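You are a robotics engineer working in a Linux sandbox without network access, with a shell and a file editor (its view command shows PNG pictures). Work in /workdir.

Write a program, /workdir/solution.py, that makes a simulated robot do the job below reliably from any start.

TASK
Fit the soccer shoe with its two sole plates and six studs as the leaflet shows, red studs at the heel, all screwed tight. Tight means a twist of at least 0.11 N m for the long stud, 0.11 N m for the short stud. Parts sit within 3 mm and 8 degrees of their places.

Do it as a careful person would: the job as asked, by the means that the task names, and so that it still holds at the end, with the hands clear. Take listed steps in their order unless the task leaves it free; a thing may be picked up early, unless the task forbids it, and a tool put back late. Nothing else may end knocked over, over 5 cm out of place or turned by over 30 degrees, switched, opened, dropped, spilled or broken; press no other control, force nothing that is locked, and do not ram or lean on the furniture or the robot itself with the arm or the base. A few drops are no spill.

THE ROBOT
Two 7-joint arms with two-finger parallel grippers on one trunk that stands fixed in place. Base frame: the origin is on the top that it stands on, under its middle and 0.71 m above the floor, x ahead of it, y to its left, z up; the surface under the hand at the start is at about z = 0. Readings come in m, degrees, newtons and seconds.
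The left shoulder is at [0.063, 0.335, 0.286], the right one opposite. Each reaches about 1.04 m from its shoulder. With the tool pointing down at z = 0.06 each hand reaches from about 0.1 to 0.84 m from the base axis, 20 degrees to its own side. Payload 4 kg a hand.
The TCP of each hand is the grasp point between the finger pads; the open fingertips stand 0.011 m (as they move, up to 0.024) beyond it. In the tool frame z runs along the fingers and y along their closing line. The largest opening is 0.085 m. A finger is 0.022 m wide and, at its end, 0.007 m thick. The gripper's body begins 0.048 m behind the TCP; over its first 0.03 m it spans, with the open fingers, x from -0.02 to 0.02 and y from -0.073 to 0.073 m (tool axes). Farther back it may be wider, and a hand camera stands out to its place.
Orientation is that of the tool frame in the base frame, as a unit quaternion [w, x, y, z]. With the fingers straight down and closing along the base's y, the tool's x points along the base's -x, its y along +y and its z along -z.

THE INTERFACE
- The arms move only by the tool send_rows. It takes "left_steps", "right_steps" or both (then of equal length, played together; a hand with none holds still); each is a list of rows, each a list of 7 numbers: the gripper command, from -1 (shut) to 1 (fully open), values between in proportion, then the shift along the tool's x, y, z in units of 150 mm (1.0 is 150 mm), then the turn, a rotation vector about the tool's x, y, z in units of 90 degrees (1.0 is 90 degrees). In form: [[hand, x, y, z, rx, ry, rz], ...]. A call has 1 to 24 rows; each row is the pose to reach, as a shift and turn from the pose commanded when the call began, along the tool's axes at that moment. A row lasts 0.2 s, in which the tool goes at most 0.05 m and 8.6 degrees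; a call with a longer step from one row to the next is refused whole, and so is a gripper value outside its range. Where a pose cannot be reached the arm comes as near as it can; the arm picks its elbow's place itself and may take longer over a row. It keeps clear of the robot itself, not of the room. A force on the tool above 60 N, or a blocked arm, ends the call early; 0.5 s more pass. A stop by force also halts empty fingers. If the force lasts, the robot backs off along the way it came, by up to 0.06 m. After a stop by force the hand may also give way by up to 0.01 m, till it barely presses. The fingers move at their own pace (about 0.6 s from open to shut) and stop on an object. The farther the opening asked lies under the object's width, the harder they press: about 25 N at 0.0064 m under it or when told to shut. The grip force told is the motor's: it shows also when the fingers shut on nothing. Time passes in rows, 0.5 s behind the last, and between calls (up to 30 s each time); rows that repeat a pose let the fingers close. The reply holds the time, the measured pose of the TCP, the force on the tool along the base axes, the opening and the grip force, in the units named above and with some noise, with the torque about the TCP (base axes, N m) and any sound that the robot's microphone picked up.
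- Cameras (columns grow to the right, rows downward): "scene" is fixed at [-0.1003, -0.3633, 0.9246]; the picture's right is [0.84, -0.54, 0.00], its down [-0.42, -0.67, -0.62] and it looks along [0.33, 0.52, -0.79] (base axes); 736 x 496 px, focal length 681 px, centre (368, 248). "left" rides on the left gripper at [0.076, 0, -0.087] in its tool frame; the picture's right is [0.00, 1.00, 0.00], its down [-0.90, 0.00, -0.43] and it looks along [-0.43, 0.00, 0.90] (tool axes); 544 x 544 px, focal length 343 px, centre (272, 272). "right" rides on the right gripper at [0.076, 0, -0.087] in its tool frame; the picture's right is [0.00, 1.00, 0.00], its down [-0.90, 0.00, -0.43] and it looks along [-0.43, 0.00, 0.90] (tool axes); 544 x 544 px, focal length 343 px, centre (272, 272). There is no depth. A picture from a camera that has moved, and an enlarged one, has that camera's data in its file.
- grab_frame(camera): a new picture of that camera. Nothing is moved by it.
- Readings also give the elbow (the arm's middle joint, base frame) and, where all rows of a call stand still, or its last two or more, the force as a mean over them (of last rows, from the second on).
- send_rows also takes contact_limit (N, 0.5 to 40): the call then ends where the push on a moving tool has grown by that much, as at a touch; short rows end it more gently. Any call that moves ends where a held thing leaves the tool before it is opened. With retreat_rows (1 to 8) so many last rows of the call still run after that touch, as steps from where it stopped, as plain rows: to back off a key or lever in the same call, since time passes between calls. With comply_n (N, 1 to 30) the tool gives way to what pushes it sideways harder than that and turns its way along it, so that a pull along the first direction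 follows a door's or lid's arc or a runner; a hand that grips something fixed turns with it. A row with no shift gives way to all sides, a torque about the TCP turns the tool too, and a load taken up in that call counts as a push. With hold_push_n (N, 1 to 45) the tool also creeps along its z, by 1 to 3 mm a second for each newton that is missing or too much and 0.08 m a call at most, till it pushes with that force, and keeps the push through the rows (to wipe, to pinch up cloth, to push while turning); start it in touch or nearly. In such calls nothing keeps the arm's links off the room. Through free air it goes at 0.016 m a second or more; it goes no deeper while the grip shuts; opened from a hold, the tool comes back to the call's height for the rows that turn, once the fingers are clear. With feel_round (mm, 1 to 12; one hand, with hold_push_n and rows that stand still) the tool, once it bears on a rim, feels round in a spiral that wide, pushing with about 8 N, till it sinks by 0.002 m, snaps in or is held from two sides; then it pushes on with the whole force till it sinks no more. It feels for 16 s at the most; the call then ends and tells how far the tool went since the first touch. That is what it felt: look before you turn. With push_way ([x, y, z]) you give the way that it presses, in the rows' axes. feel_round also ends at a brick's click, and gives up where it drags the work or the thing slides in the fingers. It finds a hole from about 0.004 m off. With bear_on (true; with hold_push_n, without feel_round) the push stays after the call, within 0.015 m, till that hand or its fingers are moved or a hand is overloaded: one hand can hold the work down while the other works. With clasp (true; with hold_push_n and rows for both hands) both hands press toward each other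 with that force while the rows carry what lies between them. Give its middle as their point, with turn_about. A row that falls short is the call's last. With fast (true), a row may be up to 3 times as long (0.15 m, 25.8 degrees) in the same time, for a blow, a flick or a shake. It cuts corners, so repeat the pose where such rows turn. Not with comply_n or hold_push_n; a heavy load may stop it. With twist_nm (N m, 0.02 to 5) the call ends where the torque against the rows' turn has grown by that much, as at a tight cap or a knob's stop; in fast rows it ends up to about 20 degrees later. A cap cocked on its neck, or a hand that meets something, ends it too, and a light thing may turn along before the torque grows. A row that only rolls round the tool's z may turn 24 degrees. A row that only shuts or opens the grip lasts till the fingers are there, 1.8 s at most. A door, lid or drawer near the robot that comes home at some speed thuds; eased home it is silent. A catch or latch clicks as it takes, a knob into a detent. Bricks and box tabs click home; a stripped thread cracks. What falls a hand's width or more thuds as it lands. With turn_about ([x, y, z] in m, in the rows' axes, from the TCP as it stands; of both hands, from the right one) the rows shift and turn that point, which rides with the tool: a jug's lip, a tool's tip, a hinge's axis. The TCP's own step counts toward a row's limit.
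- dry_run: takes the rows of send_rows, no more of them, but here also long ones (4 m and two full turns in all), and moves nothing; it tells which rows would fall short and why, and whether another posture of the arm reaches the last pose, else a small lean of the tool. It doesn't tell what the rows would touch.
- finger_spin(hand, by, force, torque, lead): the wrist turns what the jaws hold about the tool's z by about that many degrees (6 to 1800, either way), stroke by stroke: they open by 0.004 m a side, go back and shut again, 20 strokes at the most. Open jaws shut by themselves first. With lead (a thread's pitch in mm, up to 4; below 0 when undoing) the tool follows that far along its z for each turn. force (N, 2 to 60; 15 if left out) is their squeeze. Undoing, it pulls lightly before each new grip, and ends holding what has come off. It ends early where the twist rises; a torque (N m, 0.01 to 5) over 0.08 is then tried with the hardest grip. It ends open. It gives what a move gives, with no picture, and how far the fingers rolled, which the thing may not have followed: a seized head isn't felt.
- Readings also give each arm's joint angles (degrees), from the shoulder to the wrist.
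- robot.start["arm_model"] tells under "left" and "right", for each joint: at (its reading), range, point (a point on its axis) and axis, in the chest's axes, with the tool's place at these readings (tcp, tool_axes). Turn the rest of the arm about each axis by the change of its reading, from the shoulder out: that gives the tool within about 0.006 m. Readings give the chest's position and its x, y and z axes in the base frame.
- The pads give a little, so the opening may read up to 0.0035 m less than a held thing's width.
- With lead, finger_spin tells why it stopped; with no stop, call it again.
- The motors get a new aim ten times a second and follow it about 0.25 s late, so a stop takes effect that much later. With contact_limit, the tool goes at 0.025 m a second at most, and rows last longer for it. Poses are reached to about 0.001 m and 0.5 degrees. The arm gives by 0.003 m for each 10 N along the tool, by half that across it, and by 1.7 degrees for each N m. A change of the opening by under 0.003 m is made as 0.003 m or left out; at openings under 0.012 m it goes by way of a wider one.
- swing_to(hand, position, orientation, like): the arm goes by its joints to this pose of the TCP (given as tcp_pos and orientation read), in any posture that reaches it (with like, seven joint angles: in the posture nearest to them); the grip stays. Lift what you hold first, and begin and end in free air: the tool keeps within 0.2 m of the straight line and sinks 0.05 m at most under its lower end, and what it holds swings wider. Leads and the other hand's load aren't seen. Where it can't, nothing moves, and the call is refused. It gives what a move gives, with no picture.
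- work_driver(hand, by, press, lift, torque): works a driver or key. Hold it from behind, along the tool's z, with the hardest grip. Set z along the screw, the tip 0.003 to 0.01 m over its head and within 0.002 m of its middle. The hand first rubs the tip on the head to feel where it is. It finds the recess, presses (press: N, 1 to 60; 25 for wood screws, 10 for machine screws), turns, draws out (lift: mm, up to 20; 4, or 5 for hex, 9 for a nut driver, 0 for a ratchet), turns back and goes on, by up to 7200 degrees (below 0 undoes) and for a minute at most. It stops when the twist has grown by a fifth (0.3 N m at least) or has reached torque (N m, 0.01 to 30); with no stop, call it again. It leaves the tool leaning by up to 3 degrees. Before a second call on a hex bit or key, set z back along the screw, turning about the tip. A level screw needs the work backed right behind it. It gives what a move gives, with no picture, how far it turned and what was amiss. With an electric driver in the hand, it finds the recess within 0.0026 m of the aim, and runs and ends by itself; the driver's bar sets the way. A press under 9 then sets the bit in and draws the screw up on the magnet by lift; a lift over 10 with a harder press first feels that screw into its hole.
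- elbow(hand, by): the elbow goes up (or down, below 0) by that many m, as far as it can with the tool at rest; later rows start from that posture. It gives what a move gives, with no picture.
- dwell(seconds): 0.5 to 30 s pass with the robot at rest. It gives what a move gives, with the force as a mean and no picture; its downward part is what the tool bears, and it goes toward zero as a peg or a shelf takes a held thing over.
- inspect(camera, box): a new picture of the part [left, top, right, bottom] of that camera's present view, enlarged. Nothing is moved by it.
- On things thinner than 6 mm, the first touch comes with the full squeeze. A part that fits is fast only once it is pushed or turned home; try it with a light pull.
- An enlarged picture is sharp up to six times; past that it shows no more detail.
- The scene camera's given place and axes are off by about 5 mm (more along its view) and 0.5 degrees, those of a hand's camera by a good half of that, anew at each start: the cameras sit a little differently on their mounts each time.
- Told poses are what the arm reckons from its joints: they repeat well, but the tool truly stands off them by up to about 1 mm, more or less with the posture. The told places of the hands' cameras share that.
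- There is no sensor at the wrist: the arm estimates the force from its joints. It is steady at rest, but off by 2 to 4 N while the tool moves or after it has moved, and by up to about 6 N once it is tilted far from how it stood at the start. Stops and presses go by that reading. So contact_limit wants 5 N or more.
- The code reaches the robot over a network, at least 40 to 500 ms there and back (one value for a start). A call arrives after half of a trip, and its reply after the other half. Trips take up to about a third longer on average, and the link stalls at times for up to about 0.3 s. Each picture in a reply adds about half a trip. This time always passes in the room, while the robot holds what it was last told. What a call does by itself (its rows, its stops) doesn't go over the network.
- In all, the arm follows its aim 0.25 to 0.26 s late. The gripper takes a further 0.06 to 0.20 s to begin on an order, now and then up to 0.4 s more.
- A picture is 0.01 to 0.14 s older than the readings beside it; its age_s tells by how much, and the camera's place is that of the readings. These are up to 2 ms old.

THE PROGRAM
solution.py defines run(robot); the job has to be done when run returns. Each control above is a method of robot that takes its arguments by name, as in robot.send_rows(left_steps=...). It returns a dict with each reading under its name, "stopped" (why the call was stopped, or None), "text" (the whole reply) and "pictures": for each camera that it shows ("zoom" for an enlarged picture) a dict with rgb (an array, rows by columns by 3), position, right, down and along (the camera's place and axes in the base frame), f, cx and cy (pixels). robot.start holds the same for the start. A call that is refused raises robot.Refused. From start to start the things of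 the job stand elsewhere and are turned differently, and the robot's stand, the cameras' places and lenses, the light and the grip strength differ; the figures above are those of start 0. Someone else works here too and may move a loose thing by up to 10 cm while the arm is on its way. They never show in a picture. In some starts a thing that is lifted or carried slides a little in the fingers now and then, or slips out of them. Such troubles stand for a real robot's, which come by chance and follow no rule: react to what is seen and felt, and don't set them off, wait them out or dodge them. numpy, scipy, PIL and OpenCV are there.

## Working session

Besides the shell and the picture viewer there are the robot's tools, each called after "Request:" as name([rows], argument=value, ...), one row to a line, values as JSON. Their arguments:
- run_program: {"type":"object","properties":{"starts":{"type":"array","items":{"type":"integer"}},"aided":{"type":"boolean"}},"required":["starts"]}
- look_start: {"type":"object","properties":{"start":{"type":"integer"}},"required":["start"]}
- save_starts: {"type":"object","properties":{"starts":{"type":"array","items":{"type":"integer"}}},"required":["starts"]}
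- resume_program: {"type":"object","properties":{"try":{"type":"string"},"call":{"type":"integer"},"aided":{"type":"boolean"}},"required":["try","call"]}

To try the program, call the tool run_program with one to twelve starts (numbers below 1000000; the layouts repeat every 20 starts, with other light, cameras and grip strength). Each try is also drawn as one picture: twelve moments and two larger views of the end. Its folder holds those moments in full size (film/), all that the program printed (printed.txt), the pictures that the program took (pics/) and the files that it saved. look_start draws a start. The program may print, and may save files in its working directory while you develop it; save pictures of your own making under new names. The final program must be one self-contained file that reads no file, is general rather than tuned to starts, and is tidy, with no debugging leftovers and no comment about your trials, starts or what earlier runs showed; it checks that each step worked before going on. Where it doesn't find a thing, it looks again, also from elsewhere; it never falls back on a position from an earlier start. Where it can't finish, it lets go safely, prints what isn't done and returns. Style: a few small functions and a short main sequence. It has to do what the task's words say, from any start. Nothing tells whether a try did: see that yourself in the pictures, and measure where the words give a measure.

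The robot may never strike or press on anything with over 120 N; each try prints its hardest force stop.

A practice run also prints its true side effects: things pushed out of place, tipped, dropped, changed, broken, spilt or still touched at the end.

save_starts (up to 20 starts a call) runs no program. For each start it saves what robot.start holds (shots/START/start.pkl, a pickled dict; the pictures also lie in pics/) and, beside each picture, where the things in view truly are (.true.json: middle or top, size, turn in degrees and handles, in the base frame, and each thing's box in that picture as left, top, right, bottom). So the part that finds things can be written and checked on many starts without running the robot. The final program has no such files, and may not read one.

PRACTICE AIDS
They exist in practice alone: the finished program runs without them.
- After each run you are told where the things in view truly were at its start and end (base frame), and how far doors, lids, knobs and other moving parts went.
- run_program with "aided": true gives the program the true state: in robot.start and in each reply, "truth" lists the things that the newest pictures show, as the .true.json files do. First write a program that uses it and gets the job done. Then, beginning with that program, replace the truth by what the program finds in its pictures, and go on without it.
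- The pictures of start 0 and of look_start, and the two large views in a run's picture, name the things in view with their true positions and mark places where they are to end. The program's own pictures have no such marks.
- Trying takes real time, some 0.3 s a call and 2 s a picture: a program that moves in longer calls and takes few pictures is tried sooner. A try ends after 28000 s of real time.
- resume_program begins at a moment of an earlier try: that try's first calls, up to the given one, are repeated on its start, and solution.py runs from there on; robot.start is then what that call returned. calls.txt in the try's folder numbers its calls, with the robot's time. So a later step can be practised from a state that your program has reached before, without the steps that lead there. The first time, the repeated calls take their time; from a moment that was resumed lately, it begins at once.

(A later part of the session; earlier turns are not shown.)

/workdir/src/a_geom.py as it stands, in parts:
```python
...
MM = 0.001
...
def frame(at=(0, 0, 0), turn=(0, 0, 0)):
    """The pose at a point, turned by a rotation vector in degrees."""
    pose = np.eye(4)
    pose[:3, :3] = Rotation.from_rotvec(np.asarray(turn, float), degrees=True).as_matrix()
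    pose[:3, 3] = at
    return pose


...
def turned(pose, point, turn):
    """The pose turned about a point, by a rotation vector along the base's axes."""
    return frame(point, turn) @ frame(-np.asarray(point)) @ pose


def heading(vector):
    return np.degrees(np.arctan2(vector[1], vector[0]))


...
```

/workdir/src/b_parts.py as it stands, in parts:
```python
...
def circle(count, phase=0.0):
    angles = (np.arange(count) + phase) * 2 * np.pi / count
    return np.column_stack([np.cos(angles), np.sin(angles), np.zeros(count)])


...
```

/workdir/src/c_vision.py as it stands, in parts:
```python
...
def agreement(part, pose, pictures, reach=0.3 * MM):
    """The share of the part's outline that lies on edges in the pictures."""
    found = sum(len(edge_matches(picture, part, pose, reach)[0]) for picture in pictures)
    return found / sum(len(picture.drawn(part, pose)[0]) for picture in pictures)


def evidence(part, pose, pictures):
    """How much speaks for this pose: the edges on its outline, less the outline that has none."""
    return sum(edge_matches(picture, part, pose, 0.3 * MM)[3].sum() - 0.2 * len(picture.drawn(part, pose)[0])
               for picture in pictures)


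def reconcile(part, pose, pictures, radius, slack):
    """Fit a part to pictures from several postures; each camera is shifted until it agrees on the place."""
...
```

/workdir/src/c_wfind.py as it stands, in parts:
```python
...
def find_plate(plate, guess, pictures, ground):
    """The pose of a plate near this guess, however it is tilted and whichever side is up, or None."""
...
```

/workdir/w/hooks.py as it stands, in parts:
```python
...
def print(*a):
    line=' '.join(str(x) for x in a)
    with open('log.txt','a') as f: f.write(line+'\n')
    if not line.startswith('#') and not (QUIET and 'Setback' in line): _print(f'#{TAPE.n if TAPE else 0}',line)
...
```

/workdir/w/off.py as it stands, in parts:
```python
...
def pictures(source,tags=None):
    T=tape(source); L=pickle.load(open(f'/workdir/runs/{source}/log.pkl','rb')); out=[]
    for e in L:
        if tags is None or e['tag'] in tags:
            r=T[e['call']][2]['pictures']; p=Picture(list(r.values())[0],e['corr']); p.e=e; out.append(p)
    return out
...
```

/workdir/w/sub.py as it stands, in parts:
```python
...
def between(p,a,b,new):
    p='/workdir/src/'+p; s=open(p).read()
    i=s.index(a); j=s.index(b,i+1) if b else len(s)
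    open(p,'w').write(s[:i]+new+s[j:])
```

```bash
cd /workdir; cat src/g_hand.py src/h_plates.py
```

```text
# ---------------------------------------------------------------- taking and leaving

HOVER = 35 * MM
MISSES = np.vstack([np.zeros((2, 3)), circle(4) * 1.5 * MM])


@dataclass
class Load:
    """A part in the fingers: its pose in the tool's frame and its width between the pads."""
    part: object
    held: np.ndarray
    width: float


def grasp_plan(bench, merit, arm, middle, grasp, width, *later):
    """The plan for a grasp and the later poses; one with a hidden view or one that was tried before comes last."""
    hover = raised(grasp, HOVER)
    merit += bench.ease(arm, grasp, *later)
    if merit > -np.inf:
        merit -= 30 * arm.repeats(hover, 0.01, 25)
        merit -= 120 * bench.hidden(middle, apply(hover, arm.mount[:3, 3]))
    return Plan(merit, arm, hover, width + SPARE_OPENING, later)


def approach(grasp, width):
    """The poses that lead to a grasp. Where the fingers hardly span the part, one goes first and lines it up."""
    if width + SPARE_OPENING < FULL_OPENING:
        return [grasp]
    pad = Y * FULL_OPENING / 2 + Z * fingertips(FULL_OPENING)
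    rolled = grasp @ frame(pad, X * 10) @ frame(-pad)
    return [rolled @ frame(Y * 4 * MM), rolled @ frame(-Y * 2 * MM), grasp @ frame(-Y * 2 * MM)]


def shut_on(arm, part, pose, poses, width):
    """Feel the way through these poses and shut the fingers on the part that is at pose."""
    for goal in poses:
        arm.move(goal, goal, contact_limit=7)
        if (inverse(goal) @ arm.pose)[2, 3] < -2 * MM:
            raise Setback(f'the fingers met something at the {part.name}')
    arm.move(goal)
    arm.set_opening(0)
    if abs(arm.opening + MM - width) > 3 * MM:
        raise Setback(f'the fingers did not shut on the {part.name}')
    held = inverse(arm.pose) @ pose
    arm.load = Load(part, frame(-Y * apply(held, part.handle)[1]) @ held, width)


def pick(bench, part, pose, plans):
    """Take the part that was seen at pose, by the best of these plans; returns that plan."""
    plan = bench.follow(plans, f'grip on the {part.name}')
    arm, grasp, width = plan.arm, raised(plan.pose, -HOVER), plan.opening - SPARE_OPENING
    picture = arm.look(pose[:3, 3], part.radius + 10 * MM)
    seen = track(part, search(part, pose, [picture], 4 * MM)[0], [picture], (0.5, 0.5, 0.5, 0.3, 0.3, 1))
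    sight = seen[:3, 3] - picture.eye
    seen = frame(sight * (pose - seen)[2, 3] / sight[2]) @ seen
    if agreement(part, seen, [picture]) < 0.5:
        raise Setback(f'the {part.name} is no longer where it was')
    poses = approach(frame((seen - pose)[:3, 3]) @ grasp, width)
    arm.go(raised(poses[0], 22 * MM))
    shut_on(arm, part, seen, poses, width)
    bench.forget(pose[:3, 3], part.radius)
    return plan


def visible_part(load):
    """The held part, less that stretch of a plate's outline which lies behind the fingers."""
    part = copy.copy(load.part)
    if isinstance(part, Plate):
        rim = apply(load.held, part.rim)
        shows = (rim[:, 0] > 0) | (np.abs(rim[:, 1]) > load.width / 2 + 20 * MM)
        part.rim, part.outward = part.rim[shows], part.outward[shows]
    return part


def slid_pose(part, expected, tool, picture):
    """The best fit for a held part that may have slid and turned between the pads."""
    handle = apply(expected, part.handle)
    sight = (handle - picture.eye) / norm(handle - picture.eye)
    guesses = [search(part, frame(sight * depth * MM) @ turned(expected, handle, tool[:3, 1] * turn), [picture],
                      10 * MM, [np.cross(sight, tool[:3, 1])]) for depth in (0, -4, 4) for turn in range(-28, 29, 4)]
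    fits = []
    for pose, _ in sorted(guesses, key=lambda guess: -guess[1])[:6]:
        for reach in (MM + part.radius / 25, 0.8 * MM):
            pivot = frame(apply(pose, part.handle) - tool[:3, 3]) @ tool
            pose = track(part, pose, [picture], (2, 1, 2, 2, 4, 1.3), reach, pivot)
        slide = inverse(expected) @ pose
        fits.append((evidence(part, pose, [picture]) - norm(slide[:3, 3]) / (2 * MM) - norm(turn_of(slide)) / 6, pose))
    return max(fits, key=lambda fit: fit[0])[1]


def check_load(arm, *also):
    """See how the load sits in the fingers now; returns the picture, which also shows these points."""
    part, middle = visible_part(arm.load), (arm.pose @ arm.load.held)[:3, 3]
    picture = arm.look([middle, *also], part.radius + 8 * MM)
    tool = arm.pose_in(picture)
    seen = expected = tool @ arm.load.held
    for reach in (MM + part.radius / 25, 0.8 * MM):
        seen = track(part, seen, [picture], (1, 1, 0.01, 0.01, 0.01, 1), reach)
    slid = slid_pose(part, expected, tool, picture)
    share = 0.85 if abs((seen - expected)[:3, 3] @ tool[:3, 0]) < MM else 1.03
    if evidence(part, seen, [picture]) < share * evidence(part, slid, [picture]):
        seen = slid
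    if agreement(part, seen, [picture]) < 0.5:
        raise Setback(f'the {part.name} sits askew in the fingers')
    arm.load.held = inverse(tool) @ seen
    return picture


def let_go(arm):
    """Open the fingers just enough to be clear of what they held."""
    arm.set_opening(max(arm.opening, STUD_WIDTH) + SPARE_OPENING)
    arm.load = None


def landings(load):
    """For each lean of the hand over level ground: how well the load comes to rest, and the tool's offset."""
    for lean in (-62, -55, -48, -40, -30, -20, -10, 0, 10, 20, 30, 40):
        tool = tool_pose((0, 0, 0), 0, lean)
        pose = tool @ load.held
        drop = max(load.part.lowest(pose) - headroom(tool, load.width, level_ground), 0)
        tilt = tilt_of(pose)
        merit = -tilt / 5 if tilt < 30 else -15 - abs(tilt - 90) / 3 if 70 < tilt < 106 else -50
        foot = [*pose[:2, 3], load.part.lowest(pose) - drop]
        yield merit - 0.8 * drop / MM - abs(lean) / 20, frame(-np.array(foot)) @ tool


def free_spots(bench, part):
    """Places on the board with room all round for this part, or else with the most room."""
    half = BOARD.size / 2 - part.radius / 2 - 0.025
    steps = itertools.product(np.linspace(-half[0], half[0], 13), np.linspace(-half[1], half[1], 7), [BOARD_TOP])
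    spots = apply(bench.board, list(steps))
    room = clearance(spots, bench.obstacles())
    return spots[room > min(part.radius + 0.035, np.sort(room)[-9])]


def put_plans(bench, arm, load):
    """Ways for this arm to leave the load on the board, as upright as it can be got and handy for both arms."""
    ways = sorted(landings(load), key=lambda landing: -landing[0])[:3]
    for spot in free_spots(bench, load.part):
        awkward = sum(not other.reaches(aloft(tool_pose(spot, other.yaw_at(spot)))) for other in bench.arms)
        for (merit, offset), yaw in itertools.product(ways, range(0, 360, 30)):
            tool = frame(spot, Z * yaw) @ offset
            room = bench.room(tool, load.width + SPARE_OPENING)
            if room > 0.01:
                yield Plan(merit + min(room, 0.03) / 0.01 + bench.ease(arm, tool) - 9 * awkward,
                           arm, raised(tool, 15 * MM), 0)


def put_down(bench):
    """Set the load down on a free spot of the board."""
    arm = bench.arm
    plan = bench.follow(put_plans(bench, arm, arm.load), f'free spot for the {arm.load.part.name}')
    arm.move(raised(plan.pose, -16 * MM), contact_limit=6, step=3 * MM)
    bench.note(Sign(3, arm.load.part, (arm.pose @ arm.load.held)[:3, 3]))
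    let_go(arm)
    arm.rest()
    arm.go(raised(arm.pose, 0.03))


def free_hand(bench):
    """Leave what is still held and lift the hand clear."""
    if bench.arm.holding:
        put_down(bench)
    else:
        let_go(bench.arm)
    bench.arm.rise()


# ---------------------------------------------------------------- the plates

def locate_plate(bench, plate):
    """The plate's pose, looked for beside its end of the shoe first, then on the sole and then all round."""
    def wanted(at):
        if at[2] > SOLE_TOP:
            return bench.on_sole(at)
        over = picture.on_level(picture.project(at), SOLE_TOP)
        return at[0] < bench.shoe[0, 3] + 0.15 and not bench.on_sole(over)

    end = apply(bench.shoe, X * 0.22 * np.sign(plate.seat[0, 3])) * [1, 1, 0] + Z * 0.01
    for least, spot in itertools.product((0.6, 0.3), (end, bench.sole, *bench.lookouts())):
        picture = next(bench.watch(spot, [-12], 0.36)).look()
        for other in bench.fitted:
            picture.blot(apply(bench.shoe @ other.seat, other.rim * 1.05))
        share, pose = spot_plate(plate, picture, spot[2] - 4 * MM, wanted)
        if share > least:
            pictures = bench.two_views(apply(pose, Z * 8 * MM), plate.radius + 0.015, 0.03)
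            pose = find_plate(plate, pose, pictures, bench.ground)
            if pose is not None:
                bench.forget(pose[:3, 3], plate.radius + 5 * MM)
                return pose
    raise Setback(f'the {plate.name} was not found')


def lug_hold(plate, quarter, lean=0):
    """The tool's pose in the plate's frame as it holds the lug, and the width between the pads."""
    width = plate.lug_size[1 - quarter % 2]
    tips = plate.handle + Z * (PLATE_THICKNESS + 2 * MM + 11 * MM * abs(np.sin(np.radians(lean))))
    return tool_pose(tips, 90 * quarter, lean) @ frame(-Z * fingertips(width)), width


def edge_hold(plate, quarter, lean, offset):
    """The same for a plate that lies upside down and is held by its long edges."""
    width = plate.size[1]
    tips = frame(X * offset + Z * (PLATE_THICKNESS + 4 * MM), X * 180)
    return tips @ tool_pose((0, 0, 0), 90 * quarter, lean) @ frame(-Z * fingertips(width)), width


def plate_holds(plate, upright):
    """All holds on a plate that lies this way up: the merit, the tool's pose in its frame and the width."""
    for quarter, lean in itertools.product(range(4), range(-42, 43, 6)):
        if upright:
            hold, width = lug_hold(plate, quarter, lean)
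            yield -abs(lean) / 4 - width / 0.01, hold, width
        for share in (0, -0.5, 0.5) if not upright and quarter % 2 == 0 else ():
            offset = plate.handle[0] / 6 + share * (plate.radius - 8 * MM)
            yield -abs(lean) / 4 - 8 * abs(share), *edge_hold(plate, quarter, lean, offset)


def plate_plans(bench, plate, pose):
    """Ways to take the plate: by its lug, so that it can be brought to its seat, or by its edges."""
    upright = tilt_of(pose) < 90
    for merit, hold, width in plate_holds(plate, upright):
        lift = max(1.5 * MM - headroom(pose @ hold, width, bench.ground), 0)
        grasp, later = raised(pose @ hold, lift), [bench.shoe @ plate.seat @ hold] if upright else []
        room = min(bench.room(tool, width + SPARE_OPENING, pose[:3, 3]) for tool in approach(grasp, width))
        merit += (min(room, 0.012) - lift) / MM
        for arm in bench.arms if room > 2 * MM and lift < 3.5 * MM else ():
            yield grasp_plan(bench, merit, arm, pose[:3, 3] + Z * 0.01, grasp, width, *later)


def openness(bench, plate, pose, shift):
    """How far into the open this shift leads the plate; it can't go up the board's edge."""
    path = np.outer(np.linspace(0.2, 1, 5), shift)
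    climb = plate.lowest(pose, bench.ground) - min(plate.lowest(frame(step) @ pose, bench.ground) for step in path)
    room = np.minimum(clearance((pose[:3, 3] + path) * [1, 1, 0], bench.obstacles(pose[:3, 3])), 0.1)
    return room.mean() + room[-1] - (climb > 3 * MM)


def strokes(bench, plate, pose):
    """Strokes that push the plate from behind or draw it along under the fingertips: merit, start and shifts."""
    middle, rim = pose[:3, 3], apply(pose, plate.rim) - pose[:3, 3]
    now, slope = openness(bench, plate, pose, np.zeros(3)), pose[:3, 2] * np.sign(pose[2, 2])

    def gain(shift):
        return (openness(bench, plate, pose, shift) - now) / (4 * MM)

    draws = [(gain(way * length) - length / (8 * MM) - 20 * way @ slope, way * length)
             for way in circle(16) for length in (0.04, 0.07)]
    for offset in (np.zeros(3), *circle(8) * 0.35 * plate.radius, *circle(8, 0.5) * 0.64 * plate.radius):
        yield -norm(offset) / (4 * MM), apply(pose, offset + Z * PLATE_THICKNESS * (pose[2, 2] > 0)), draws
    for way in circle(16):
        last = rim[(rim @ way).argmin()]
        behind = middle + way * (last @ way - 0.02)
        behind[2] = bench.ground(np.linspace(behind, behind + way * 0.06, 9)).max() + 1.5 * MM
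        if behind[2] < (middle + last)[2] + PLATE_THICKNESS * pose[2, 2].clip(0) - MM:
            yield 0, behind, [(gain(way * length), way * (length + 0.012)) for length in (0.04, 0.07, 0.11)]


def shove_plans(bench, plate, pose):
    def room(tool):
        return min(bench.room(tool, 0, pose[:3, 3]), 0.01)

    for (merit, start, shifts), yaw, lean in itertools.product(strokes(bench, plate, pose), range(0, 360, 30),
                                                               range(-45, 46, 15)):
        tool = tool_pose(start, yaw, lean) @ frame(-X * np.sign(lean) * 11 * MM - Z * fingertips(0))
        hover = raised(tool, HOVER)
        for gain, shift in sorted(shifts, key=lambda shift: -shift[0])[:12] if room(tool) > 2 * MM else ():
            least = min(room(frame(shift * share) @ tool) for share in (0, 0.5, 1))
            for arm in bench.arms if least > 2 * MM else ():
                ease = bench.ease(arm, tool, frame(shift) @ tool) + least / MM - abs(lean) / 10
                yield Plan(merit + gain + ease - 12 * arm.repeats(hover, 0.025, 180), arm, hover, 0, shift)
            if least > 2 * MM:
                break


def shove_plate(bench, plate, pose):
    """Get a plate that can't be taken where it lies into the open, with the fingers shut."""
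    plan = bench.follow(shove_plans(bench, plate, pose), f'way to shift the {plate.name}')
    arm, start = plan.arm, raised(plan.pose, -HOVER)
    dip = 20 * MM * plate.covers(pose, apply(start, Z * fingertips(0)))
    if arm.move(raised(start, -dip), contact_limit=7, step=3 * MM):
        arm.move(frame(plan.then) @ arm.pose, step=4 * MM, hold_push_n=8, push_way=(-arm.pose[2, :3]).tolist())
    else:
        arm.move(frame(plan.then) @ start, contact_limit=10)
    arm.move(frame(Z * 0.03 - plan.then / 15) @ arm.pose)


def draw_clear(bench):
    """Lift the held plate a little and draw it out from under the shoe."""
    arm, lifted = bench.arm, raised(bench.arm.pose, 0.02)
    rim = apply(lifted @ arm.load.held, arm.load.part.rim)
    for length, way in itertools.product(np.arange(0, 0.1, 0.01), circle(16)):
        tool = frame(way * length) @ lifted
        if (clearance(rim + way * length, shoe_strips(bench.shoe)).min() > 5 * MM
                and bench.room(tool, arm.load.width, rim.mean(0)) > 0):
            return arm.move(lifted, tool, contact_limit=10) if length else None


def meeting_plans(bench, taker):
    """Poses in which the working hand shows the lug of its plate to the other hand, and that one's hold."""
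    giver, plate = bench.arm, bench.arm.load.part
    for x, z, turn, quarter in itertools.product((0.34, 0.39), (0.34, 0.42), range(0, 360, 30), (1, 3)):
        shown = frame((x, 0, z), X * 90 * np.sign(giver.shoulder[1])) @ frame(turn=Z * turn)
        (hold, width), tool = lug_hold(plate, quarter), shown @ inverse(giver.load.held)
        ease = bench.ease(taker, shown @ hold, bench.shoe @ plate.seat @ hold, shown @ hold @ frame(-Z * 0.1))
        if min(bench.room(tool, FULL_OPENING), bench.room(shown @ hold, width)) > 0.02:
            yield Plan(bench.ease(giver, tool) + ease - 20 * z, giver, tool, 0, (hold, width))


def turn_over(bench):
    """Pass a plate that is held by its edges to the other hand, which takes it by the lug."""
    giver, taker = sorted(bench.arms, key=lambda arm: arm is not bench.arm)
    plate, back = giver.load.part, frame(-Z * 0.1)
    hold, width = bench.follow(meeting_plans(bench, taker), 'place to change hands').then
    check_load(giver)
    shown = giver.pose @ giver.load.held
    taker.set_opening(width + SPARE_OPENING)
    taker.travel(shown @ hold @ back)
    taker.go(shown @ hold @ frame(-Z * 22 * MM))
    try:
        shut_on(taker, plate, shown, [shown @ hold], width)
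    finally:
        leaver = giver if taker.holding else taker
        let_go(leaver)
        leaver.move(leaver.pose @ back, contact_limit=10)
    bench.use(taker)


def lower_plate(arm, seat):
    """Bring the held plate down over the posts; returns whether it came to lie on the sole."""
    for height in (22 * MM, 16 * MM):
        goal = raised(seat, height) @ inverse(arm.load.held)
        arm.go(goal, goal)
        check_load(arm)
    goal = seat @ inverse(arm.load.held)
    arm.go(raised(goal, 12 * MM), raised(goal, 12 * MM))
    touched = arm.move(raised(goal, -8 * MM), contact_limit=7, step=1.5 * MM)
    return touched and arm.holding and (arm.pose - goal)[2, 3] < 4 * MM


def lay_plate(arm, seat):
    """Lay the held plate over its posts, let go and see that it lies flat in its place."""
    plate = arm.load.part
    arm.travel(raised(seat, 45 * MM) @ inverse(arm.load.held))
    check_load(arm)
    if not any(lower_plate(arm, frame(miss) @ seat) for miss in MISSES):
        raise Setback(f'the {plate.name} did not go over the posts')
    let_go(arm)
    arm.go(raised(arm.pose, 0.06))
    picture = arm.look(seat[:3, 3], plate.radius + 8 * MM)
    seen = track(plate, seat, [picture], (2, 2, 2, 1, 1, 3), 2 * MM)
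    if agreement(plate, seen, [picture]) < 0.5 or not alike(seen, seat, 4 * MM, 4):
        raise Setback(f'the {plate.name} does not lie in its place')


def fit_plate(bench, plate):
    pose = locate_plate(bench, plate)
    if not alike(pose, bench.shoe @ plate.seat, 2.5 * MM, 4):
        plans = list(plate_plans(bench, plate, pose))
        if all(plan.merit < -25 for plan in plans) and not bench.on_sole(pose[:3, 3]):
            shove_plate(bench, plate, pose)
            raise Setback(f'the {plate.name} had to be shifted into the open first')
        pick(bench, plate, pose, plans)
        if not bench.on_sole(pose[:3, 3]):
            draw_clear(bench)
        if tilt_of(pose) > 90:
            turn_over(bench)
        lay_plate(bench.arm, bench.shoe @ plate.seat)
    bench.fitted.append(plate)
```

```bash
cd /workdir; cat src/i_studs.py src/z_main.py; cat w/dev.py w/hooks.py w/e7.py
```

```text
# ---------------------------------------------------------------- the studs

FIRST_TURN = 256


def locate_stud(bench, stud):
    """The pose of a loose stud of this kind, first of all one on the sole; if no sign holds, the search goes on."""
    for spot in (None, *bench.lookouts()):
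        if spot is not None:
            survey(bench, spot)
        signs = [sign for sign in bench.loose if sign.part is stud]
        for sign in sorted(signs, key=lambda sign: (not bench.on_sole(sign.at), -sign.strength)):
            pictures = bench.two_views(sign.at, 0.045)
            bench.forget(sign.at, MM)
            pose = find_stud(stud, sign.at * [1, 1, 0] + Z * bench.ground(sign.at), pictures, bench.ground)
            if pose is not None:
                bench.note(Sign(3, stud, pose[:3, 3]))
                return pose
    raise Setback(f'no {stud.name} was found')


def stud_grasps(bench, pose):
    """Ways to take a stud across its waist, as deep as the ground allows: the merit and the tool's pose."""
    middle, axis, tilt = pose[:3, 3], pose[:3, 2], tilt_of(pose)
    if 8 < tilt < 172:
        yaws, leans = heading(axis) + np.array([0, 180]), range(-30, 31, 5)
    else:
        yaws, leans = range(0, 360, 15), range(-24, 25, 8)
    for yaw, lean, offset in itertools.product(yaws, leans, (0, -3.5, 3.5, -6.5, 6.5)):
        grasp = tool_pose(middle, yaw, lean) @ frame(X * offset * MM + Z * (5 * MM - fingertips(STUD_WIDTH)))
        lift = max(2 * MM - headroom(grasp, STUD_WIDTH, bench.ground), 0) / np.cos(np.radians(lean))
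        grasp = grasp @ frame(-Z * lift)
        room = bench.room(grasp, STUD_WIDTH + SPARE_OPENING, middle) if lift < 3.3 * MM else 0
        if room > MM:
            yield -max(14 - room / MM, 0) ** 2 / 16 - lift / MM - offset ** 2 / 7 - abs(lean) / 10, grasp


def first_turn(arm, post, held):
    """The tool's poses as it turns a held stud, seated upright on this post, through the wrist's range."""
    tool = tool_pose((0, 0, 0), arm.yaw_at(post) + FIRST_TURN / 2)
    tool = frame(turn=np.degrees(np.cross((tool @ held)[:3, 2], Z))) @ tool
    tool = frame(post + Z * (PLATE_THICKNESS + 5 * MM) - (tool @ held)[:3, 3]) @ tool
    return [turned(tool, post, -Z * angle) for angle in range(0, FIRST_TURN + 1, 8)]


def stud_plans(bench, stud, pose, post):
    """Ways to take the stud: those that lead straight to the post, and those that lead to a better footing."""
    for merit, grasp in stud_grasps(bench, pose):
        load = Load(stud, inverse(grasp) @ pose, STUD_WIDTH)
        slant, landing = 180 - tilt_of(load.held), max(merit for merit, _ in landings(load))
        for arm in bench.arms:
            yield grasp_plan(bench, merit + landing, arm, pose[:3, 3], grasp, STUD_WIDTH)
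            if slant < 6:
                turn = first_turn(arm, post, load.held)[::16]
                yield grasp_plan(bench, merit - slant / 2 + 100, arm, pose[:3, 3], grasp, STUD_WIDTH, *turn)


def aim_at_post(arm, post):
    """Hold the stud over the post and look at both; returns where the post really stands."""
    goal = raised(first_turn(arm, post, arm.load.held)[0], 32 * MM)
    arm.go(goal, goal)
    picture = check_load(arm, post)
    if tilt_of(arm.load.held) < 168:
        raise Setback(f'the {arm.load.part.name} has turned in the fingers')
    seen = search(POST_END, frame(post), [picture], 4 * MM, step=0.2 * MM)[0]
    seen = track(POST_END, seen, [picture], (1, 1, 0.01, 0.01, 0.01, 0.01), 0.6 * MM)
    return seen[:3, 3] if agreement(POST_END, seen, [picture]) > 0.6 else post


def stands_pull(arm):
    """Try the held stud with a light pull; if the thread holds it, let go."""
    low = arm.pose
    arm.move(raised(low, 6 * MM), contact_limit=12, step=MM)
    caught = arm.holding and (arm.pose - low)[2, 3] < 2.5 * MM
    if caught:
        arm.move(raised(arm.pose, -2 * MM))
        let_go(arm)
    return caught


def catch_thread(bench, number):
    """Set the held stud on the post and give it a first turn, till it stands a light pull."""
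    arm = bench.arm
    for miss in MISSES:
        arm.travel(raised(first_turn(arm, bench.post(number), arm.load.held)[0], 32 * MM))
        bench.shift_shoe(aim_at_post(arm, bench.post(number)) - bench.post(number))
        post = bench.post(number) + miss
        start = first_turn(arm, post, arm.load.held)[0]
        arm.go(raised(start, 10 * MM), raised(start, 10 * MM))
        arm.move(raised(start, 2 * MM), contact_limit=6, step=1.5 * MM)
        arm.move(*(turned(arm.pose, post, -Z * angle) for angle in range(8, FIRST_TURN + 1, 8)), hold_push_n=5)
        if stands_pull(arm):
            return
    raise Setback(f'the {arm.load.part.name} did not catch the thread')


def start_stud(bench, stud, number):
    """Fetch a stud and start it on this post; one that lies or stands on its head is first set on its foot."""
    for _ in range(6):
        pose = locate_stud(bench, stud)
        plan = pick(bench, stud, pose, stud_plans(bench, stud, pose, bench.post(number)))
        if norm(pose[:3, 3] - bench.post(number) - Z * 13 * MM) < 8 * MM and stands_pull(plan.arm):
            return
        if plan.then:
            return catch_thread(bench, number)
        put_down(bench)
    raise Setback(f'the {stud.name} did not come to stand')


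def post_plans(bench, post):
    """Ways to bring an empty hand over a post."""
    for arm in bench.arms:
        turn = first_turn(arm, post, frame(Z * 0.02, X * 180))[::16]
        yield Plan(bench.ease(arm, *turn), arm, raised(turn[1], HOVER), STUD_WIDTH + SPARE_OPENING)


def stud_gap(bench, stud, number):
    """Look at a started stud from above; returns how far it stands off the plate."""
    arm, seat = bench.arm, frame(bench.post(number) + Z * (PLATE_THICKNESS + 5 * MM))
    arm.go(raised(arm.pose, max(seat[2, 3] + 45 * MM - arm.pose[2, 3], 0)))
    view = tool_pose(seat[:3, 3] + Z * 45 * MM, yaw_of(arm.pose))
    arm.go(view, view)
    picture = arm.look(seat[:3, 3], stud.radius + 14 * MM)
    seen = search(stud, raised(seat, 2 * MM), [picture], 10 * MM)[0]
    for reach in (MM, 0.6 * MM):
        seen = track(stud, seen, [picture], (2, 2, 2, 1, 1, 0.01), reach)
    if agreement(stud, seen, [picture]) < 0.65:
        bench.started.discard(number)
        raise Setback(f'the {stud.name} is not on its post')
    if norm((seen - seat)[:2, 3]) > 1.5 * MM:
        bench.shift_shoe((seen - seat)[:3, 3])
    return (seen - seat)[2, 3]


def tighten(bench, stud, number):
    """Screw a started stud down until it has stood the full twist twice in a row.

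    The twist asked for is well over the 0.11 N m of the task; it is eased a little where the pads slip.
    """
    arm, rolled, stops = bench.arm, 0, 0
    grasp = bench.post(number) + Z * (PLATE_THICKNESS + 3 * MM + fingertips(STUD_WIDTH))
    arm.set_opening(STUD_WIDTH + SPARE_OPENING)
    while stops < 2:
        arm.go(tool_pose(grasp, yaw_of(arm.pose)), contact_limit=8)
        arm.spin(by=max(min(2300 - rolled, 1100), 200), torque=0.17 if rolled < 2700 else 0.14, lead=0.1)
        rolled += arm.reply['fingers rolled']
        stops = stops + 1 if arm.reply['stopped'] else 0
        if rolled > 3800 or (stops and 'twist' not in arm.reply['stopped']):
            raise Setback(f'the {stud.name} did not get tight')
        grasp[:2] = arm.pose[:2, 3]


def fit_stud(bench, stud, number):
    if number not in bench.started:
        start_stud(bench, stud, number)
        bench.started.add(number)
    else:
        bench.follow(post_plans(bench, bench.post(number)), f'place over post {number + 1}')
    stud_gap(bench, stud, number)
    tighten(bench, stud, number)
    if stud_gap(bench, stud, number) > 2.5 * MM:
        raise Setback(f'the {stud.name} does not sit on the plate')


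# ---------------------------------------------------------------- the job

def check_sole(bench):
    """Look the sole over: a stud may have dropped on it, or the shoe may have been moved."""
    if FOREFOOT_PLATE in bench.fitted:
        survey(bench, bench.sole)
    elif bench.board is not None:
        seen = find_shoe(next(bench.watch(bench.sole, [-12], 0.32)).look())
        if seen is not None and not alike(seen, bench.shoe, 2.5 * MM, 1):
            bench.shoe, bench.shoe_by_arm = seen, dict.fromkeys(bench.arms, seen)
            for arm in bench.arms:
                with contextlib.suppress(Setback):
                    calibrate(bench, arm)


def stand_back(bench):
    free_hand(bench)
    bench.arm.park()


def attempt(bench, action, *arguments):
    """Do a step, beginning it anew after each setback; returns whether it worked."""
    bench.daring = 0.0
    for arm in bench.arms:
        arm.barred, arm.tried = [], []
    for setbacks in range(12):
        try:
            if setbacks:
                free_hand(bench)
                check_sole(bench)
            action(bench, *arguments)
            return True
        except (Setback, bench.arm.robot.Refused) as setback:
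            print(f'Setback: {setback}')
    return False


def run(robot):
    bench = Bench(robot)
    steps = [('finding the shoe', locate_shoe), ('looking over the bench', locate_board),
             *((f'fitting the {plate.name}', fit_plate, plate) for plate in (HEEL_PLATE, FOREFOOT_PLATE)),
             *((f'screwing a {stud.name} on post {number + 1}', fit_stud, stud, number)
               for number, stud in enumerate([RED_STUD] * 2 + [GREY_STUD] * 4))]
    while steps and attempt(bench, *steps[0][1:]):
        del steps[0]
    attempt(bench, stand_back)
    print('Not done: ' + ', '.join(step[0] for step in steps) if steps else 'The shoe is fitted.')

import pickle, time
np.set_printoptions(precision=4,suppress=True,linewidth=200)
LOG=[]
def dump(): pickle.dump(LOG,open('log.pkl','wb'))
def true(robot,name): return [t for t in robot.start['truth'] if t['name']==name]
def _pack(reply):
    r=dict(reply)
    if 'pictures' in r: r['pictures']={k:dict(v,rgb=cv2.imencode('.png',np.ascontiguousarray(v['rgb']),[cv2.IMWRITE_PNG_COMPRESSION,1])[1]) for k,v in r['pictures'].items()}
    return r
def _unpack(reply):
    r=dict(reply)
    if 'pictures' in r: r['pictures']={k:dict(v,rgb=cv2.imdecode(v['rgb'],-1)) for k,v in r['pictures'].items()}
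    return r
def read_tape(source):
    out=[]
    with open(f'/workdir/runs/{source}/tape.pkl','rb') as f:
        while True:
            try: out.append(pickle.load(f))
            except EOFError: return out
class Tape:
    """Records the calls; replays the first ones of an earlier try."""
    def __init__(self,robot,source=None,upto=0,write=True):
        self.robot=robot; self.Refused=getattr(robot,'Refused',KeyError); self.n=0; self.upto=upto if source else 0
        self.old=read_tape(source) if source else [('start',{},_pack(robot.start))]
        self.out=open('tape.pkl','wb') if write else open('/dev/null','wb')
        pickle.dump(self.old[0],self.out); self.start=_unpack(self.old.pop(0)[2]); self.truth=self.start.get('truth')
        global TAPE; TAPE=self
    @property
    def live(self): return self.n>=self.upto
    def __getattr__(self,name):
        def call(**kw):
            if not self.live:
                entry=self.old.pop(0)
                if entry[0]!=name: raise RuntimeError(f'tape: call {self.n+1} was {entry[0]}, now {name}')
                reply=entry[2] if isinstance(entry[2],str) else _unpack(entry[2])
            else:
                try: reply=getattr(self.robot,name)(**kw); entry=(name,kw,_pack(reply))
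                except self.Refused as e: reply=str(e); entry=(name,kw,reply)
            pickle.dump(entry,self.out); self.out.flush()
            if isinstance(reply,str): log('REFUSED',name,reply); raise self.Refused(reply)
            self.n+=1; self.truth=reply.get('truth') or self.truth
            if name=='dry_run' and 'fall short' in reply['text']: log('DRY',reply['text'][:400])
            if name=='finger_spin': s=kw['hand']; log(f"[{reply['clock']}] spin",(np.array(reply[s+'_tcp_pos'])*1000).round(1),reply[s+'_ft_force'],reply.get('fingers rolled'),reply.get('strokes'),reply['stopped'],reply.get('sound',''))
            return reply
        return call
TAPE=None
def log(*a):
    if TAPE is None or TAPE.live or VERBOSE: print(f'#{TAPE.n if TAPE else 0}',*[round(float(x),3) if isinstance(x,(float,np.floating)) else x for x in a])
VERBOSE=False
def brief(arm,tag=''):
    r=arm.reply; s=arm.side
    extra=[l for l in r['text'].split('\n') if l and not l.startswith(('left_','right_','chest','clock','left joints','right joints','stopped'))]
    log(f"[{r['clock']}] {tag} {s} p={r[s+'_tcp_pos']} F={r[s+'_ft_force']} T={r[s+'_wrist_torque']} w={r[s+'_gripper_width']} g={r[s+'_gripper_force']} stop={r['stopped']} {extra or ''}")
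def keep(tag,arm,pic,**kw):
    pic.call=TAPE.n; LOG.append(dict(tag=tag,side=arm.side,call=TAPE.n,pose=arm.pose,corr=arm.correction.copy(),**kw)); return pic
def skip(bench):
    """Fast-forward the tape to its live end."""
    while not TAPE.live:
        entry=TAPE.old.pop(0); pickle.dump(entry,TAPE.out)
        if not isinstance(entry[2],str):
            TAPE.n+=1
            if 'left_tcp_pos' in entry[2]:
                for arm in bench.arms:
                    arm.reply=entry[2]
                    if arm.side+'_steps' in entry[1] and entry[0]=='send_rows': arm.grip=entry[1][arm.side+'_steps'][-1][0]

# ---- development hooks
import sys as _sys
def _who(depth=2):
    f=_sys._getframe(depth)
    while f.f_code.co_name in ('move','go','send','<listcomp>','<genexpr>','<lambda>','set_opening','wrapped'): f=f.f_back
    return f
def _wrap(name,after,owner=None):
    old=getattr(owner,name) if owner else globals()[name]
    def wrapped(*a,**k):
        r=old(*a,**k)
        after(r,_who(),*a,**k)
        return r
    setattr(owner,name,wrapped) if owner else globals().__setitem__(name,wrapped)
def _short(arm,tag):
    r=arm.reply; s=arm.side
    extra=[l[:90] for l in r['text'].split('\n') if l and not l.startswith(('left_','right_','chest','clock','left joints','right joints','stopped'))]
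    log(f"[{r['clock']}] {tag} {s[0]} p={(np.array(r[s+'_tcp_pos'])*1000).round(1)} F={r[s+'_ft_force']} w={r[s+'_gripper_width']*1000:.1f} q7={r[s+'_joint angles'][6]} {(r['stopped'] or '')[:110]} {extra or ''}")
def _after_send(r,f,arm,poses,**k):
    if k or r or f.f_code.co_name in ('catch_thread','stands_pull','shut_on','turn_over','shove_plate'): _short(arm,f.f_code.co_name)
_wrap('send',_after_send,Arm)
def _after_swing(r,f,arm,goal):
    if arm.reply['stopped']: _short(arm,'swing')
_wrap('swing',_after_swing,Arm)
_wrap('look',lambda r,f,arm,*a,**k: keep(f.f_code.co_name,arm,r,load=arm.load and (arm.load.part.name,arm.load.held.copy())),Arm)
def _pose(p): return f'{(p[:3,3]*1000).round(1)} tilt {tilt_of(p):.0f}'
def _after_agreement(r,f,part,pose,pictures,*a):
    n=f.f_code.co_name
    if n in ('find_shoe','spot_plate') or part in (HEEL_PLATE.lug_top,FOREFOOT_PLATE.lug_top): return
    L=f.f_locals; ref={'pick':'pose','check_load':'expected','lay_plate':'seat','stud_gap':'seat'}.get(n)
    extra=''
    if ref: extra=f'd={((pose-L[ref])[:3,3]*1000).round(1)} turn={turn_of(inverse(L[ref])@pose).round(1)}'
    if n=='check_load': extra+=f' {"SLID" if pose is L["slid"] else ""} ev {evidence(part,pose,pictures):.0f}/{evidence(part,L["slid"],pictures):.0f} held {((inverse(L["tool"])@pose)[:3,3]*1000).round(1)}'
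    if n=='aim_at_post': extra=f'd={((pose[:3,3]-L["post"])*1000).round(1)}'
    if LOG: LOG[-1].setdefault('fit',(getattr(part,'name','post'),pose))
    log(f'{n} {getattr(part,"name","post")} ag={r:.2f} {_pose(pose)} {extra}')
_wrap('agreement',_after_agreement)
def _truth_near(pose,word):
    T=[t for t in (TAPE.truth or []) if word in t['name']]
    t=min(T,key=lambda t:norm(t['centre']-pose[:3,3]),default=None)
    return t and (t['name'],t['centre'],t.get('tilt'))
_wrap('locate_stud',lambda r,f,*a: log('LOCATED',a[1].name,_pose(r),_truth_near(r,' stud')))
_wrap('locate_plate',lambda r,f,*a: log('LOCATED',a[1].name,_pose(r),_truth_near(r,' plate')))
def _after_follow(r,f,bench,plans,purpose):
    if 'view' in purpose: return
    tool=r.pose
    log('plan',purpose,f'{r.merit:.1f}',r.arm.side,r.then is not None and len(r.then)>0,(tool[:3,3]*1000).round(1),f'yaw {heading(tool[:3,1])-90:.0f} lean {np.degrees(np.arcsin(np.cross(tool[:3,1],tool[:3,2])[2]*-1)):.0f}')
_wrap('follow',_after_follow,Bench)
_wrap('survey',lambda r,f,bench,spot: log('survey',spot.round(2),[(s.part.name[0],round(float(s.strength),1),*(s.at*1000).round().astype(int).tolist()) for s in bench.loose]))
def _after_attempt(r,f,bench,action,*a): log(f"==== [{bench.arm.reply['clock']}]",action.__name__,[getattr(x,'name',getattr(x,'side',x)) for x in a],r); dump(); _sys.stdout.flush()
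_wrap('attempt',_after_attempt)
_run=run
def run(robot):
    try: _run(Tape(robot,*SOURCE))
    finally: dump()
SOURCE=()

_print=print
def print(*a):
    line=' '.join(str(x) for x in a)
    with open('log.txt','a') as f: f.write(line+'\n')
    if not line.startswith('#') and not (QUIET and 'Setback' in line): _print(f'#{TAPE.n if TAPE else 0}',line)
QUIET=False

_lay=lay_plate; _locate=locate_plate; LOST=[]
def locate_plate(bench,plate):
    try: return _locate(bench,plate)
    except Setback as e:
        if 'not found' in str(e):
            LOST.append(1)
            if len(LOST)>=MAXLOST: print('LOST',plate.name); raise SystemExit(0)
        raise
MAXLOST=2
def _run(robot):
    global lay_plate
    bench=Bench(robot); attempt(bench,locate_shoe); attempt(bench,locate_board)
    rng=np.random.default_rng(int(abs(robot.start['pictures']['scene']['rgb'].sum()))+SEED)
    for plate in (HEEL_PLATE,FOREFOOT_PLATE)[::rng.choice([1,-1])]:
        for k in range(DROPS+1):
            def drop(arm,seat):
                for _ in range(50):
                    if rng.random()<0.4: at=apply(bench.shoe,[np.sign(plate.seat[0,3])*rng.uniform(0.09,0.17),rng.uniform(-0.05,0.04),0]); lean=0; z=0.25
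                    else: at=apply(bench.shoe,[np.sign(plate.seat[0,3])*rng.uniform(0.17,0.24),rng.uniform(-0.08,0.02),0]); lean=rng.uniform(-75,-45); z=0.25
                    goal=tool_pose([*at[:2],z],rng.uniform(0,360),lean)
                    if arm.reaches(goal) and bench.room(goal,0.03)>0.02:
                        try: arm.travel(goal); break
                        except NoWay: pass
                let_go(arm); arm.rest(2); log('DROP',at.round(2),lean)
            lay_plate=drop if k<DROPS else _lay
            if k: 
                with contextlib.suppress(Setback): free_hand(bench); check_sole(bench)
            ok=attempt(bench,fit_plate,plate)
            if k<DROPS and ok: bench.fitted.remove(plate)
            if not ok: print('FAILED',plate.name,k); break
        else: print('OK',plate.name)
        if not attempt(bench,free_hand): return
SEED=2; DROPS=3; QUIET=True
```

```bash
cd /workdir; cat w/off.py w/t30.py w/show.sh w/core.py w/lib.py; ls runs | tail -30; ls runs/027_start11; du -sh runs
```

```text
from core import *
from core import _unpack
def tape(source): return [(n,k,r if isinstance(r,str) else _unpack(r)) for n,k,r in read_tape(source) if not isinstance(r,str)]
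def pictures(source,tags=None):
    T=tape(source); L=pickle.load(open(f'/workdir/runs/{source}/log.pkl','rb')); out=[]
    for e in L:
        if tags is None or e['tag'] in tags:
            r=T[e['call']][2]['pictures']; p=Picture(list(r.values())[0],e['corr']); p.e=e; out.append(p)
    return out
def data(name='D15.pkl'):
    D=pickle.load(open('/workdir/w/'+name,'rb'))
    for d in D.values():
        out=[]
        for x in d['pics']:
            p=Picture.__new__(Picture); p.__dict__=x; out.append(p)
        d['pics']=out
    return D
def fl(p):
    q=Picture.__new__(Picture); q.__dict__=dict(p.__dict__); q.rgb=p.rgb.astype(np.float32); q.fields={}; return q
from t26 import *
L=pickle.load(open('../runs/026_start8/log.pkl','rb')); e=[e for e in L if e['call']==226][0]
b=bench_of(8); pose=e['fit'][1]
if tilt_of(pose)<90: pose=pose@frame(Z*PLATE_THICKNESS,X*180)
pose=frame(np.array([.2953,-.1191,.0208])-pose[:3,3])@pose
print(pose)
P=sorted(plate_plans(b,FOREFOOT_PLATE,pose),key=lambda p:-p.merit)
for p in P[:5]:
    print(round(p.merit,1),p.arm.side,p.pose[:3,3],round(yaw_of(p.pose)),round(lean(p.pose)),b.room(p.pose,0.094,pose[:3,3]),[np.round(p.arm.posture(raised(p.pose,h))[0]) for h in (0,.1,.2)], apply(p.pose,-Z*p.arm.links[2]))
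p=P[0]; print(p.pose.tolist())
#!/bin/bash
# show.sh run pattern : short story of a run
grep -E "${2:-Setback|LOCATED .* plate|DROP|FAILED|plan way}" /workdir/runs/$1/log.txt | sed -E "s/\('(heel|forefoot) plate', //; s/Setback: /! /; s/ +/ /g; s/ plate//" | uniq -c -f1 | sed -E 's/^ +1 //; s/^ +//' | cut -c1-${3:-110}
import glob as _g
for _f in sorted(_g.glob('/workdir/src/[a-z]_*.py')): exec(compile(open(_f).read(),_f,'exec'))
exec(open('/workdir/w/dev.py').read())
np.set_printoptions(precision=4,suppress=True,linewidth=200)
from lib import *
def overlay(pic,items,S=1,crop=None):
    im=cv2.resize(pic.rgb.astype(np.uint8),None,fx=S,fy=S,interpolation=cv2.INTER_CUBIC)
    for k,(part,pose) in enumerate(items):
        _,px,_=pic.drawn(part,pose)
        for u in px: cv2.circle(im,tuple(np.rint(((u+.5)*S-.5)*16).astype(int).tolist()),12,[(0,255,0),(0,128,255),(255,0,255)][k%3],-1,cv2.LINE_AA,4)
    if crop is not None:
        c=(pic.project(crop[0])+.5)*S; h=int(crop[1]/pic.pixel_size(np.array(crop[0]))*S)
        im=cv2.getRectSubPix(im,(2*h,2*h),tuple(c.tolist()))
    return im
import pickle, json, numpy as np, cv2, glob
def load(i): return pickle.load(open(f'/workdir/shots/{i}/start.pkl','rb'))
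def truth(i):
    out={}
    for c in ['scene','left','right']:
        for t in json.load(open(f'/workdir/shots/{i}/pics/000_{c}.true.json'))['things']:
            out[(t['name'],tuple(t['centre']))]=t
    return list(out.values())
def save(n,rgb): cv2.imwrite(n,np.ascontiguousarray(rgb[...,::-1]))
def sheet(ims,names=None,cols=3,size=544,out='a.png'):
    T=[]
    for k,im in enumerate(ims):
        im=cv2.resize(np.ascontiguousarray(im),(size,size),interpolation=cv2.INTER_AREA)
        if names: cv2.putText(im,str(names[k]),(3,14),0,0.45,(0,255,255),1)
        T.append(im)
    while len(T)%cols: T.append(np.zeros_like(T[0]))
    save('/workdir/w/'+out,np.vstack([np.hstack(T[i:i+cols]) for i in range(0,len(T),cols)]))
def proj(c,P):
    d=np.asarray(P)-c['position']; z=d@c['along']
    return np.stack([c['cx']+c['f']*(d@c['right'])/z,c['cy']+c['f']*(d@c['down'])/z],-1)
def ortho(c,o,ex,ey,w,h,res,grid=None):
    X,Y=np.meshgrid(np.arange(int(w/res))*res,np.arange(int(h/res))*res)
    P=np.array(o)+X[...,None]*np.array(ex)+Y[...,None]*np.array(ey)
    u=proj(c,P).astype(np.float32)-0.5
    im=cv2.remap(c['rgb'],u[...,0],u[...,1],cv2.INTER_LINEAR)
    if grid:
        g=im.copy()
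        n=int(round(grid/res)); g[::n]=(0,255,0); g[:,::n]=(0,255,0); im=cv2.addWeighted(im,.6,g,.4,0)
    return im
020_start15
020_start16
020_start18
020_start3
020_start4
020_start6
020_start7
020_start8
020_start9
021_start8
022_start8
023_start8
024_start0
024_start15
024_start4
024_start8
025_start0
025_start11
025_start15
025_start17
025_start4
025_start8
026_start0
026_start11
026_start15
026_start17
026_start4
026_start8
027_start11
027_start8
calls.txt
film
film.png
log.pkl
log.txt
pics
printed.txt
solution.py
tape.pkl
1.5G	runs
```

```bash
cd /workdir/w; cat > s1.py <<'E'
from sub import *
between('c_wfind.py','def find_plate','    if agreement(plate, pose, views) < 0.65','''def find_plate(plate, guess, pictures, ground):
    """The pose of a plate near this guess, however it is tilted and whichever side is up, or None."""
    tilts, fits = (np.zeros(3), *circle(6) * 15, *circle(8) * 30, *circle(8) * 48), []
    for quarter in (0, 2, 1, 3):
        level = frame(guess[:3, 3], Z * (heading(guess[:3, 0]) + 90 * quarter))
        fits += [reconcile(plate, turned(level, level[:3, 3], tilt), pictures, 12 * MM, (1, 1, 6, 6, 6, 3))
                 for tilt in tilts]
        pose, views = max(fits, key=lambda fit: evidence(plate, *fit))
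        if agreement(plate, pose, views) > 0.9:
            break
''')
E
cat sub.py; grep -n "find_plate" ../runs/027_start11/log.txt; grep -h "find_plate" ../runs/02*/log.txt | sed -E 's/.*ag=([0-9.]+).*/\1/' | sort | uniq -c | awk '{printf "%s:%s ",$2,$1}'
```

```text
def sub(p,*pairs):
    p='/workdir/src/'+p; s=open(p).read()
    for a,b in pairs:
        assert s.count(a)==1,(p,a,s.count(a)); s=s.replace(a,b)
    open(p,'w').write(s)
def between(p,a,b,new):
    p='/workdir/src/'+p; s=open(p).read()
    i=s.index(a); j=s.index(b,i+1) if b else len(s)
    open(p,'w').write(s[:i]+new+s[j:])
5:#55 find_plate forefoot plate ag=1.00 [ 318.4 -190.3    6.3] tilt 0 
15:#83 find_plate forefoot plate ag=0.78 [376.1 172.   11.9] tilt 13 
23:#106 find_plate forefoot plate ag=0.94 [376.  243.4  17.4] tilt 5 
42:#177 find_plate forefoot plate ag=0.45 [374.9 138.  143.3] tilt 12 
0.27:1 0.41:1 0.43:2 0.44:1 0.45:3 0.46:1 0.47:1 0.49:1 0.50:1 0.51:1 0.53:3 0.54:6 0.55:1 0.56:3 0.57:5 0.59:2 0.60:1 0.62:5 0.63:1 0.64:1 0.65:2 0.66:1 0.67:3 0.68:5 0.69:2 0.70:1 0.72:1 0.73:3 0.74:3 0.75:5 0.76:2 0.77:2 0.78:1 0.79:3 0.80:5 0.81:3 0.82:6 0.83:5 0.84:5 0.85:2 0.86:3 0.87:4 0.88:3 0.89:7 0.90:3 0.91:2 0.92:5 0.93:9 0.94:15 0.95:8 0.96:8 0.97:9 0.98:12 0.99:10 1.00:38 
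```

```bash
cd /workdir/w; python s1.py; sed -n 30,50p ../runs/027_start11/log.txt | cut -c1-200; cat > t31.py <<'E'
from off import *
import time
P=pictures('027_start11')
for p in P:
    if p.e['call']>160: print(p.e['call'],p.e['tag'],p.e.get('fit',[0])[0])
E
python t31.py; sed -n 1,30p t26.py
```

```text
#116 [255.5] shut_on l p=[367.3 265.7  22.6] F=[0.5, -0.5, -0.8] w=85.2 q7=69.3  
#117 [257.4] shut_on l p=[367.1 265.8  22.9] F=[0.2, 0.7, -1.7] w=84.0 q7=69.0  
#121 plan place to change hands -13.8 left True [390.1   2.6 365.3] yaw -90 lean 84
#122 check_load forefoot plate ag=0.97 [388.8  -1.5 338.6] tilt 90 d=[-1.3 -1.2 -0.8] turn=[-1.3 -0.7 -0.1] SLID ev 55/55 held [25.7 -1.3  6.4]
#123 [273.8] turn_over r p=[ 320.7 -535.7  330.1] F=[1.6, 1.5, 2.2] w=31.9 q7=-67.4  
#125 [279.9] turn_over r p=[390.3 -53.5 340.1] F=[2.8, 0.2, -3.7] w=31.9 q7=-110.3  
#126 [281.9] shut_on r p=[389.9 -31.1 338.8] F=[3.1, -1.8, -1.7] w=31.9 q7=-109.9  
#127 [282.9] shut_on r p=[390.6 -31.9 339.9] F=[2.1, -0.7, -2.9] w=31.9 q7=-110.2  
#128 [284.4] shut_on r p=[390.6 -31.8 339.9] F=[1.7, -1.0, -2.8] w=22.1 q7=-110.2  
#130 [290.8] turn_over l p=[390.5 102.3 375.1] F=[0.5, 1.3, -3.8] w=85.2 q7=-31.2  
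#136 DROP [0.37 0.13 0.16] 0
#136 ==== [308.8] fit_plate ['forefoot plate'] True
#177 find_plate forefoot plate ag=0.45 [374.9 138.  143.3] tilt 12 
Setback: the forefoot plate was not found
LOST forefoot plate
164 locate_plate 0
169 locate_plate 0
171 locate_plate 0
173 locate_plate 0
175 two_views 0
177 two_views forefoot plate
179 locate_plate 0
181 locate_plate 0
183 locate_plate 0
185 locate_plate 0
187 locate_plate 0
190 locate_plate 0
195 locate_plate 0
198 check_sole 0
200 locate_plate 0
202 locate_plate 0
204 locate_plate 0
209 locate_plate 0
211 locate_plate 0
216 locate_plate 0
220 locate_plate 0
223 locate_plate 0
228 locate_plate 0
232 locate_plate 0
235 locate_plate 0
237 locate_plate 0
239 locate_plate 0
241 locate_plate 0
243 locate_plate 0
248 locate_plate 0
251 locate_plate 0
256 locate_plate 0
from off import *
import time,sys
class R: Refused=KeyError
def lean(t): return np.degrees(np.arcsin(-np.cross(t[:3,1],t[:3,2])[2]))
def top(plans): return max(plans,key=lambda p:p.merit,default=None)
def bench_of(s):
    r=R(); r.start=load(s); b=Bench(r); T=truth(s); t=[t for t in T if 'clamped' in t['name']][0]
    b.shoe=frame([*t['centre'][:2],SOLE_TOP],Z*t['yaw']); b.board=frame(b.shoe[:3,3]*[1,1,0]-X*0.04,Z*-90)
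    for t in T:
        if t['name'].endswith(' stud'): b.note(Sign(2,RED_STUD if t['name'][0]=='l' else GREY_STUD,np.array([*t['centre'][:2],0.01])))
    return b
def one(k):
    rng=np.random.default_rng(k); s=k%20; b=bench_of(s); plate=(HEEL_PLATE,FOREFOOT_PLATE)[rng.integers(2)]; flip=rng.integers(2)
    while True:
        d=rng.uniform([-0.25,-0.28],[0.08,0.28]); at=b.shoe[:3,3]*[1,1,0]+[*d,0]
        if 0.03<clearance(at,b.obstacles()[:10])<0.06 and (abs(d[1])<0.08 or d[0]+plate.size[1]/2<0.11): break
    pose=frame(at,Z*rng.uniform(0,360))@frame(turn=X*180*flip)@frame(turn=Y*-11*(flip and plate is HEEL_PLATE)); pose=raised(pose,-plate.lowest(pose,b.ground))
    b.forget(pose[:3,3],plate.radius+5*MM)
    line=f'{s} {plate.name[0]} {"DOWN" if flip else "up"} {(d*1000).round()} '
    v=top(b.view_plans(apply(pose,Z*.008),(-31,3),0.35,0.03)); line+=f'view {v and round(v.merit)} '
    for n in range(6):
        t0=time.time(); p=top(plate_plans(b,plate,pose))
        if p and p.merit>-25: line+=f'grip {p.merit:.0f} lean {lean(p.pose):.0f}'; break
        q=top(shove_plans(b,plate,pose)); sh=q and q.then
        if q is None or q.merit==-np.inf: line+='none, '; b.daring+=0.025; continue
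        line+=f'{"drag" if norm((apply(q.pose,Z*0.024)-pose[:3,3])[:2])<0.036 else "push"} {(sh[:2]*1000).round()} m{q.merit:.0f} lean {lean(q.pose):.0f} ({time.time()-t0:.0f}s), '
        pose=frame(sh)@pose; pose=raised(pose,-plate.lowest(pose,b.ground)); b.forget(pose[:3,3],plate.radius+5*MM)
    else: line+='FAIL'
    return line
if __name__=='__main__':
```

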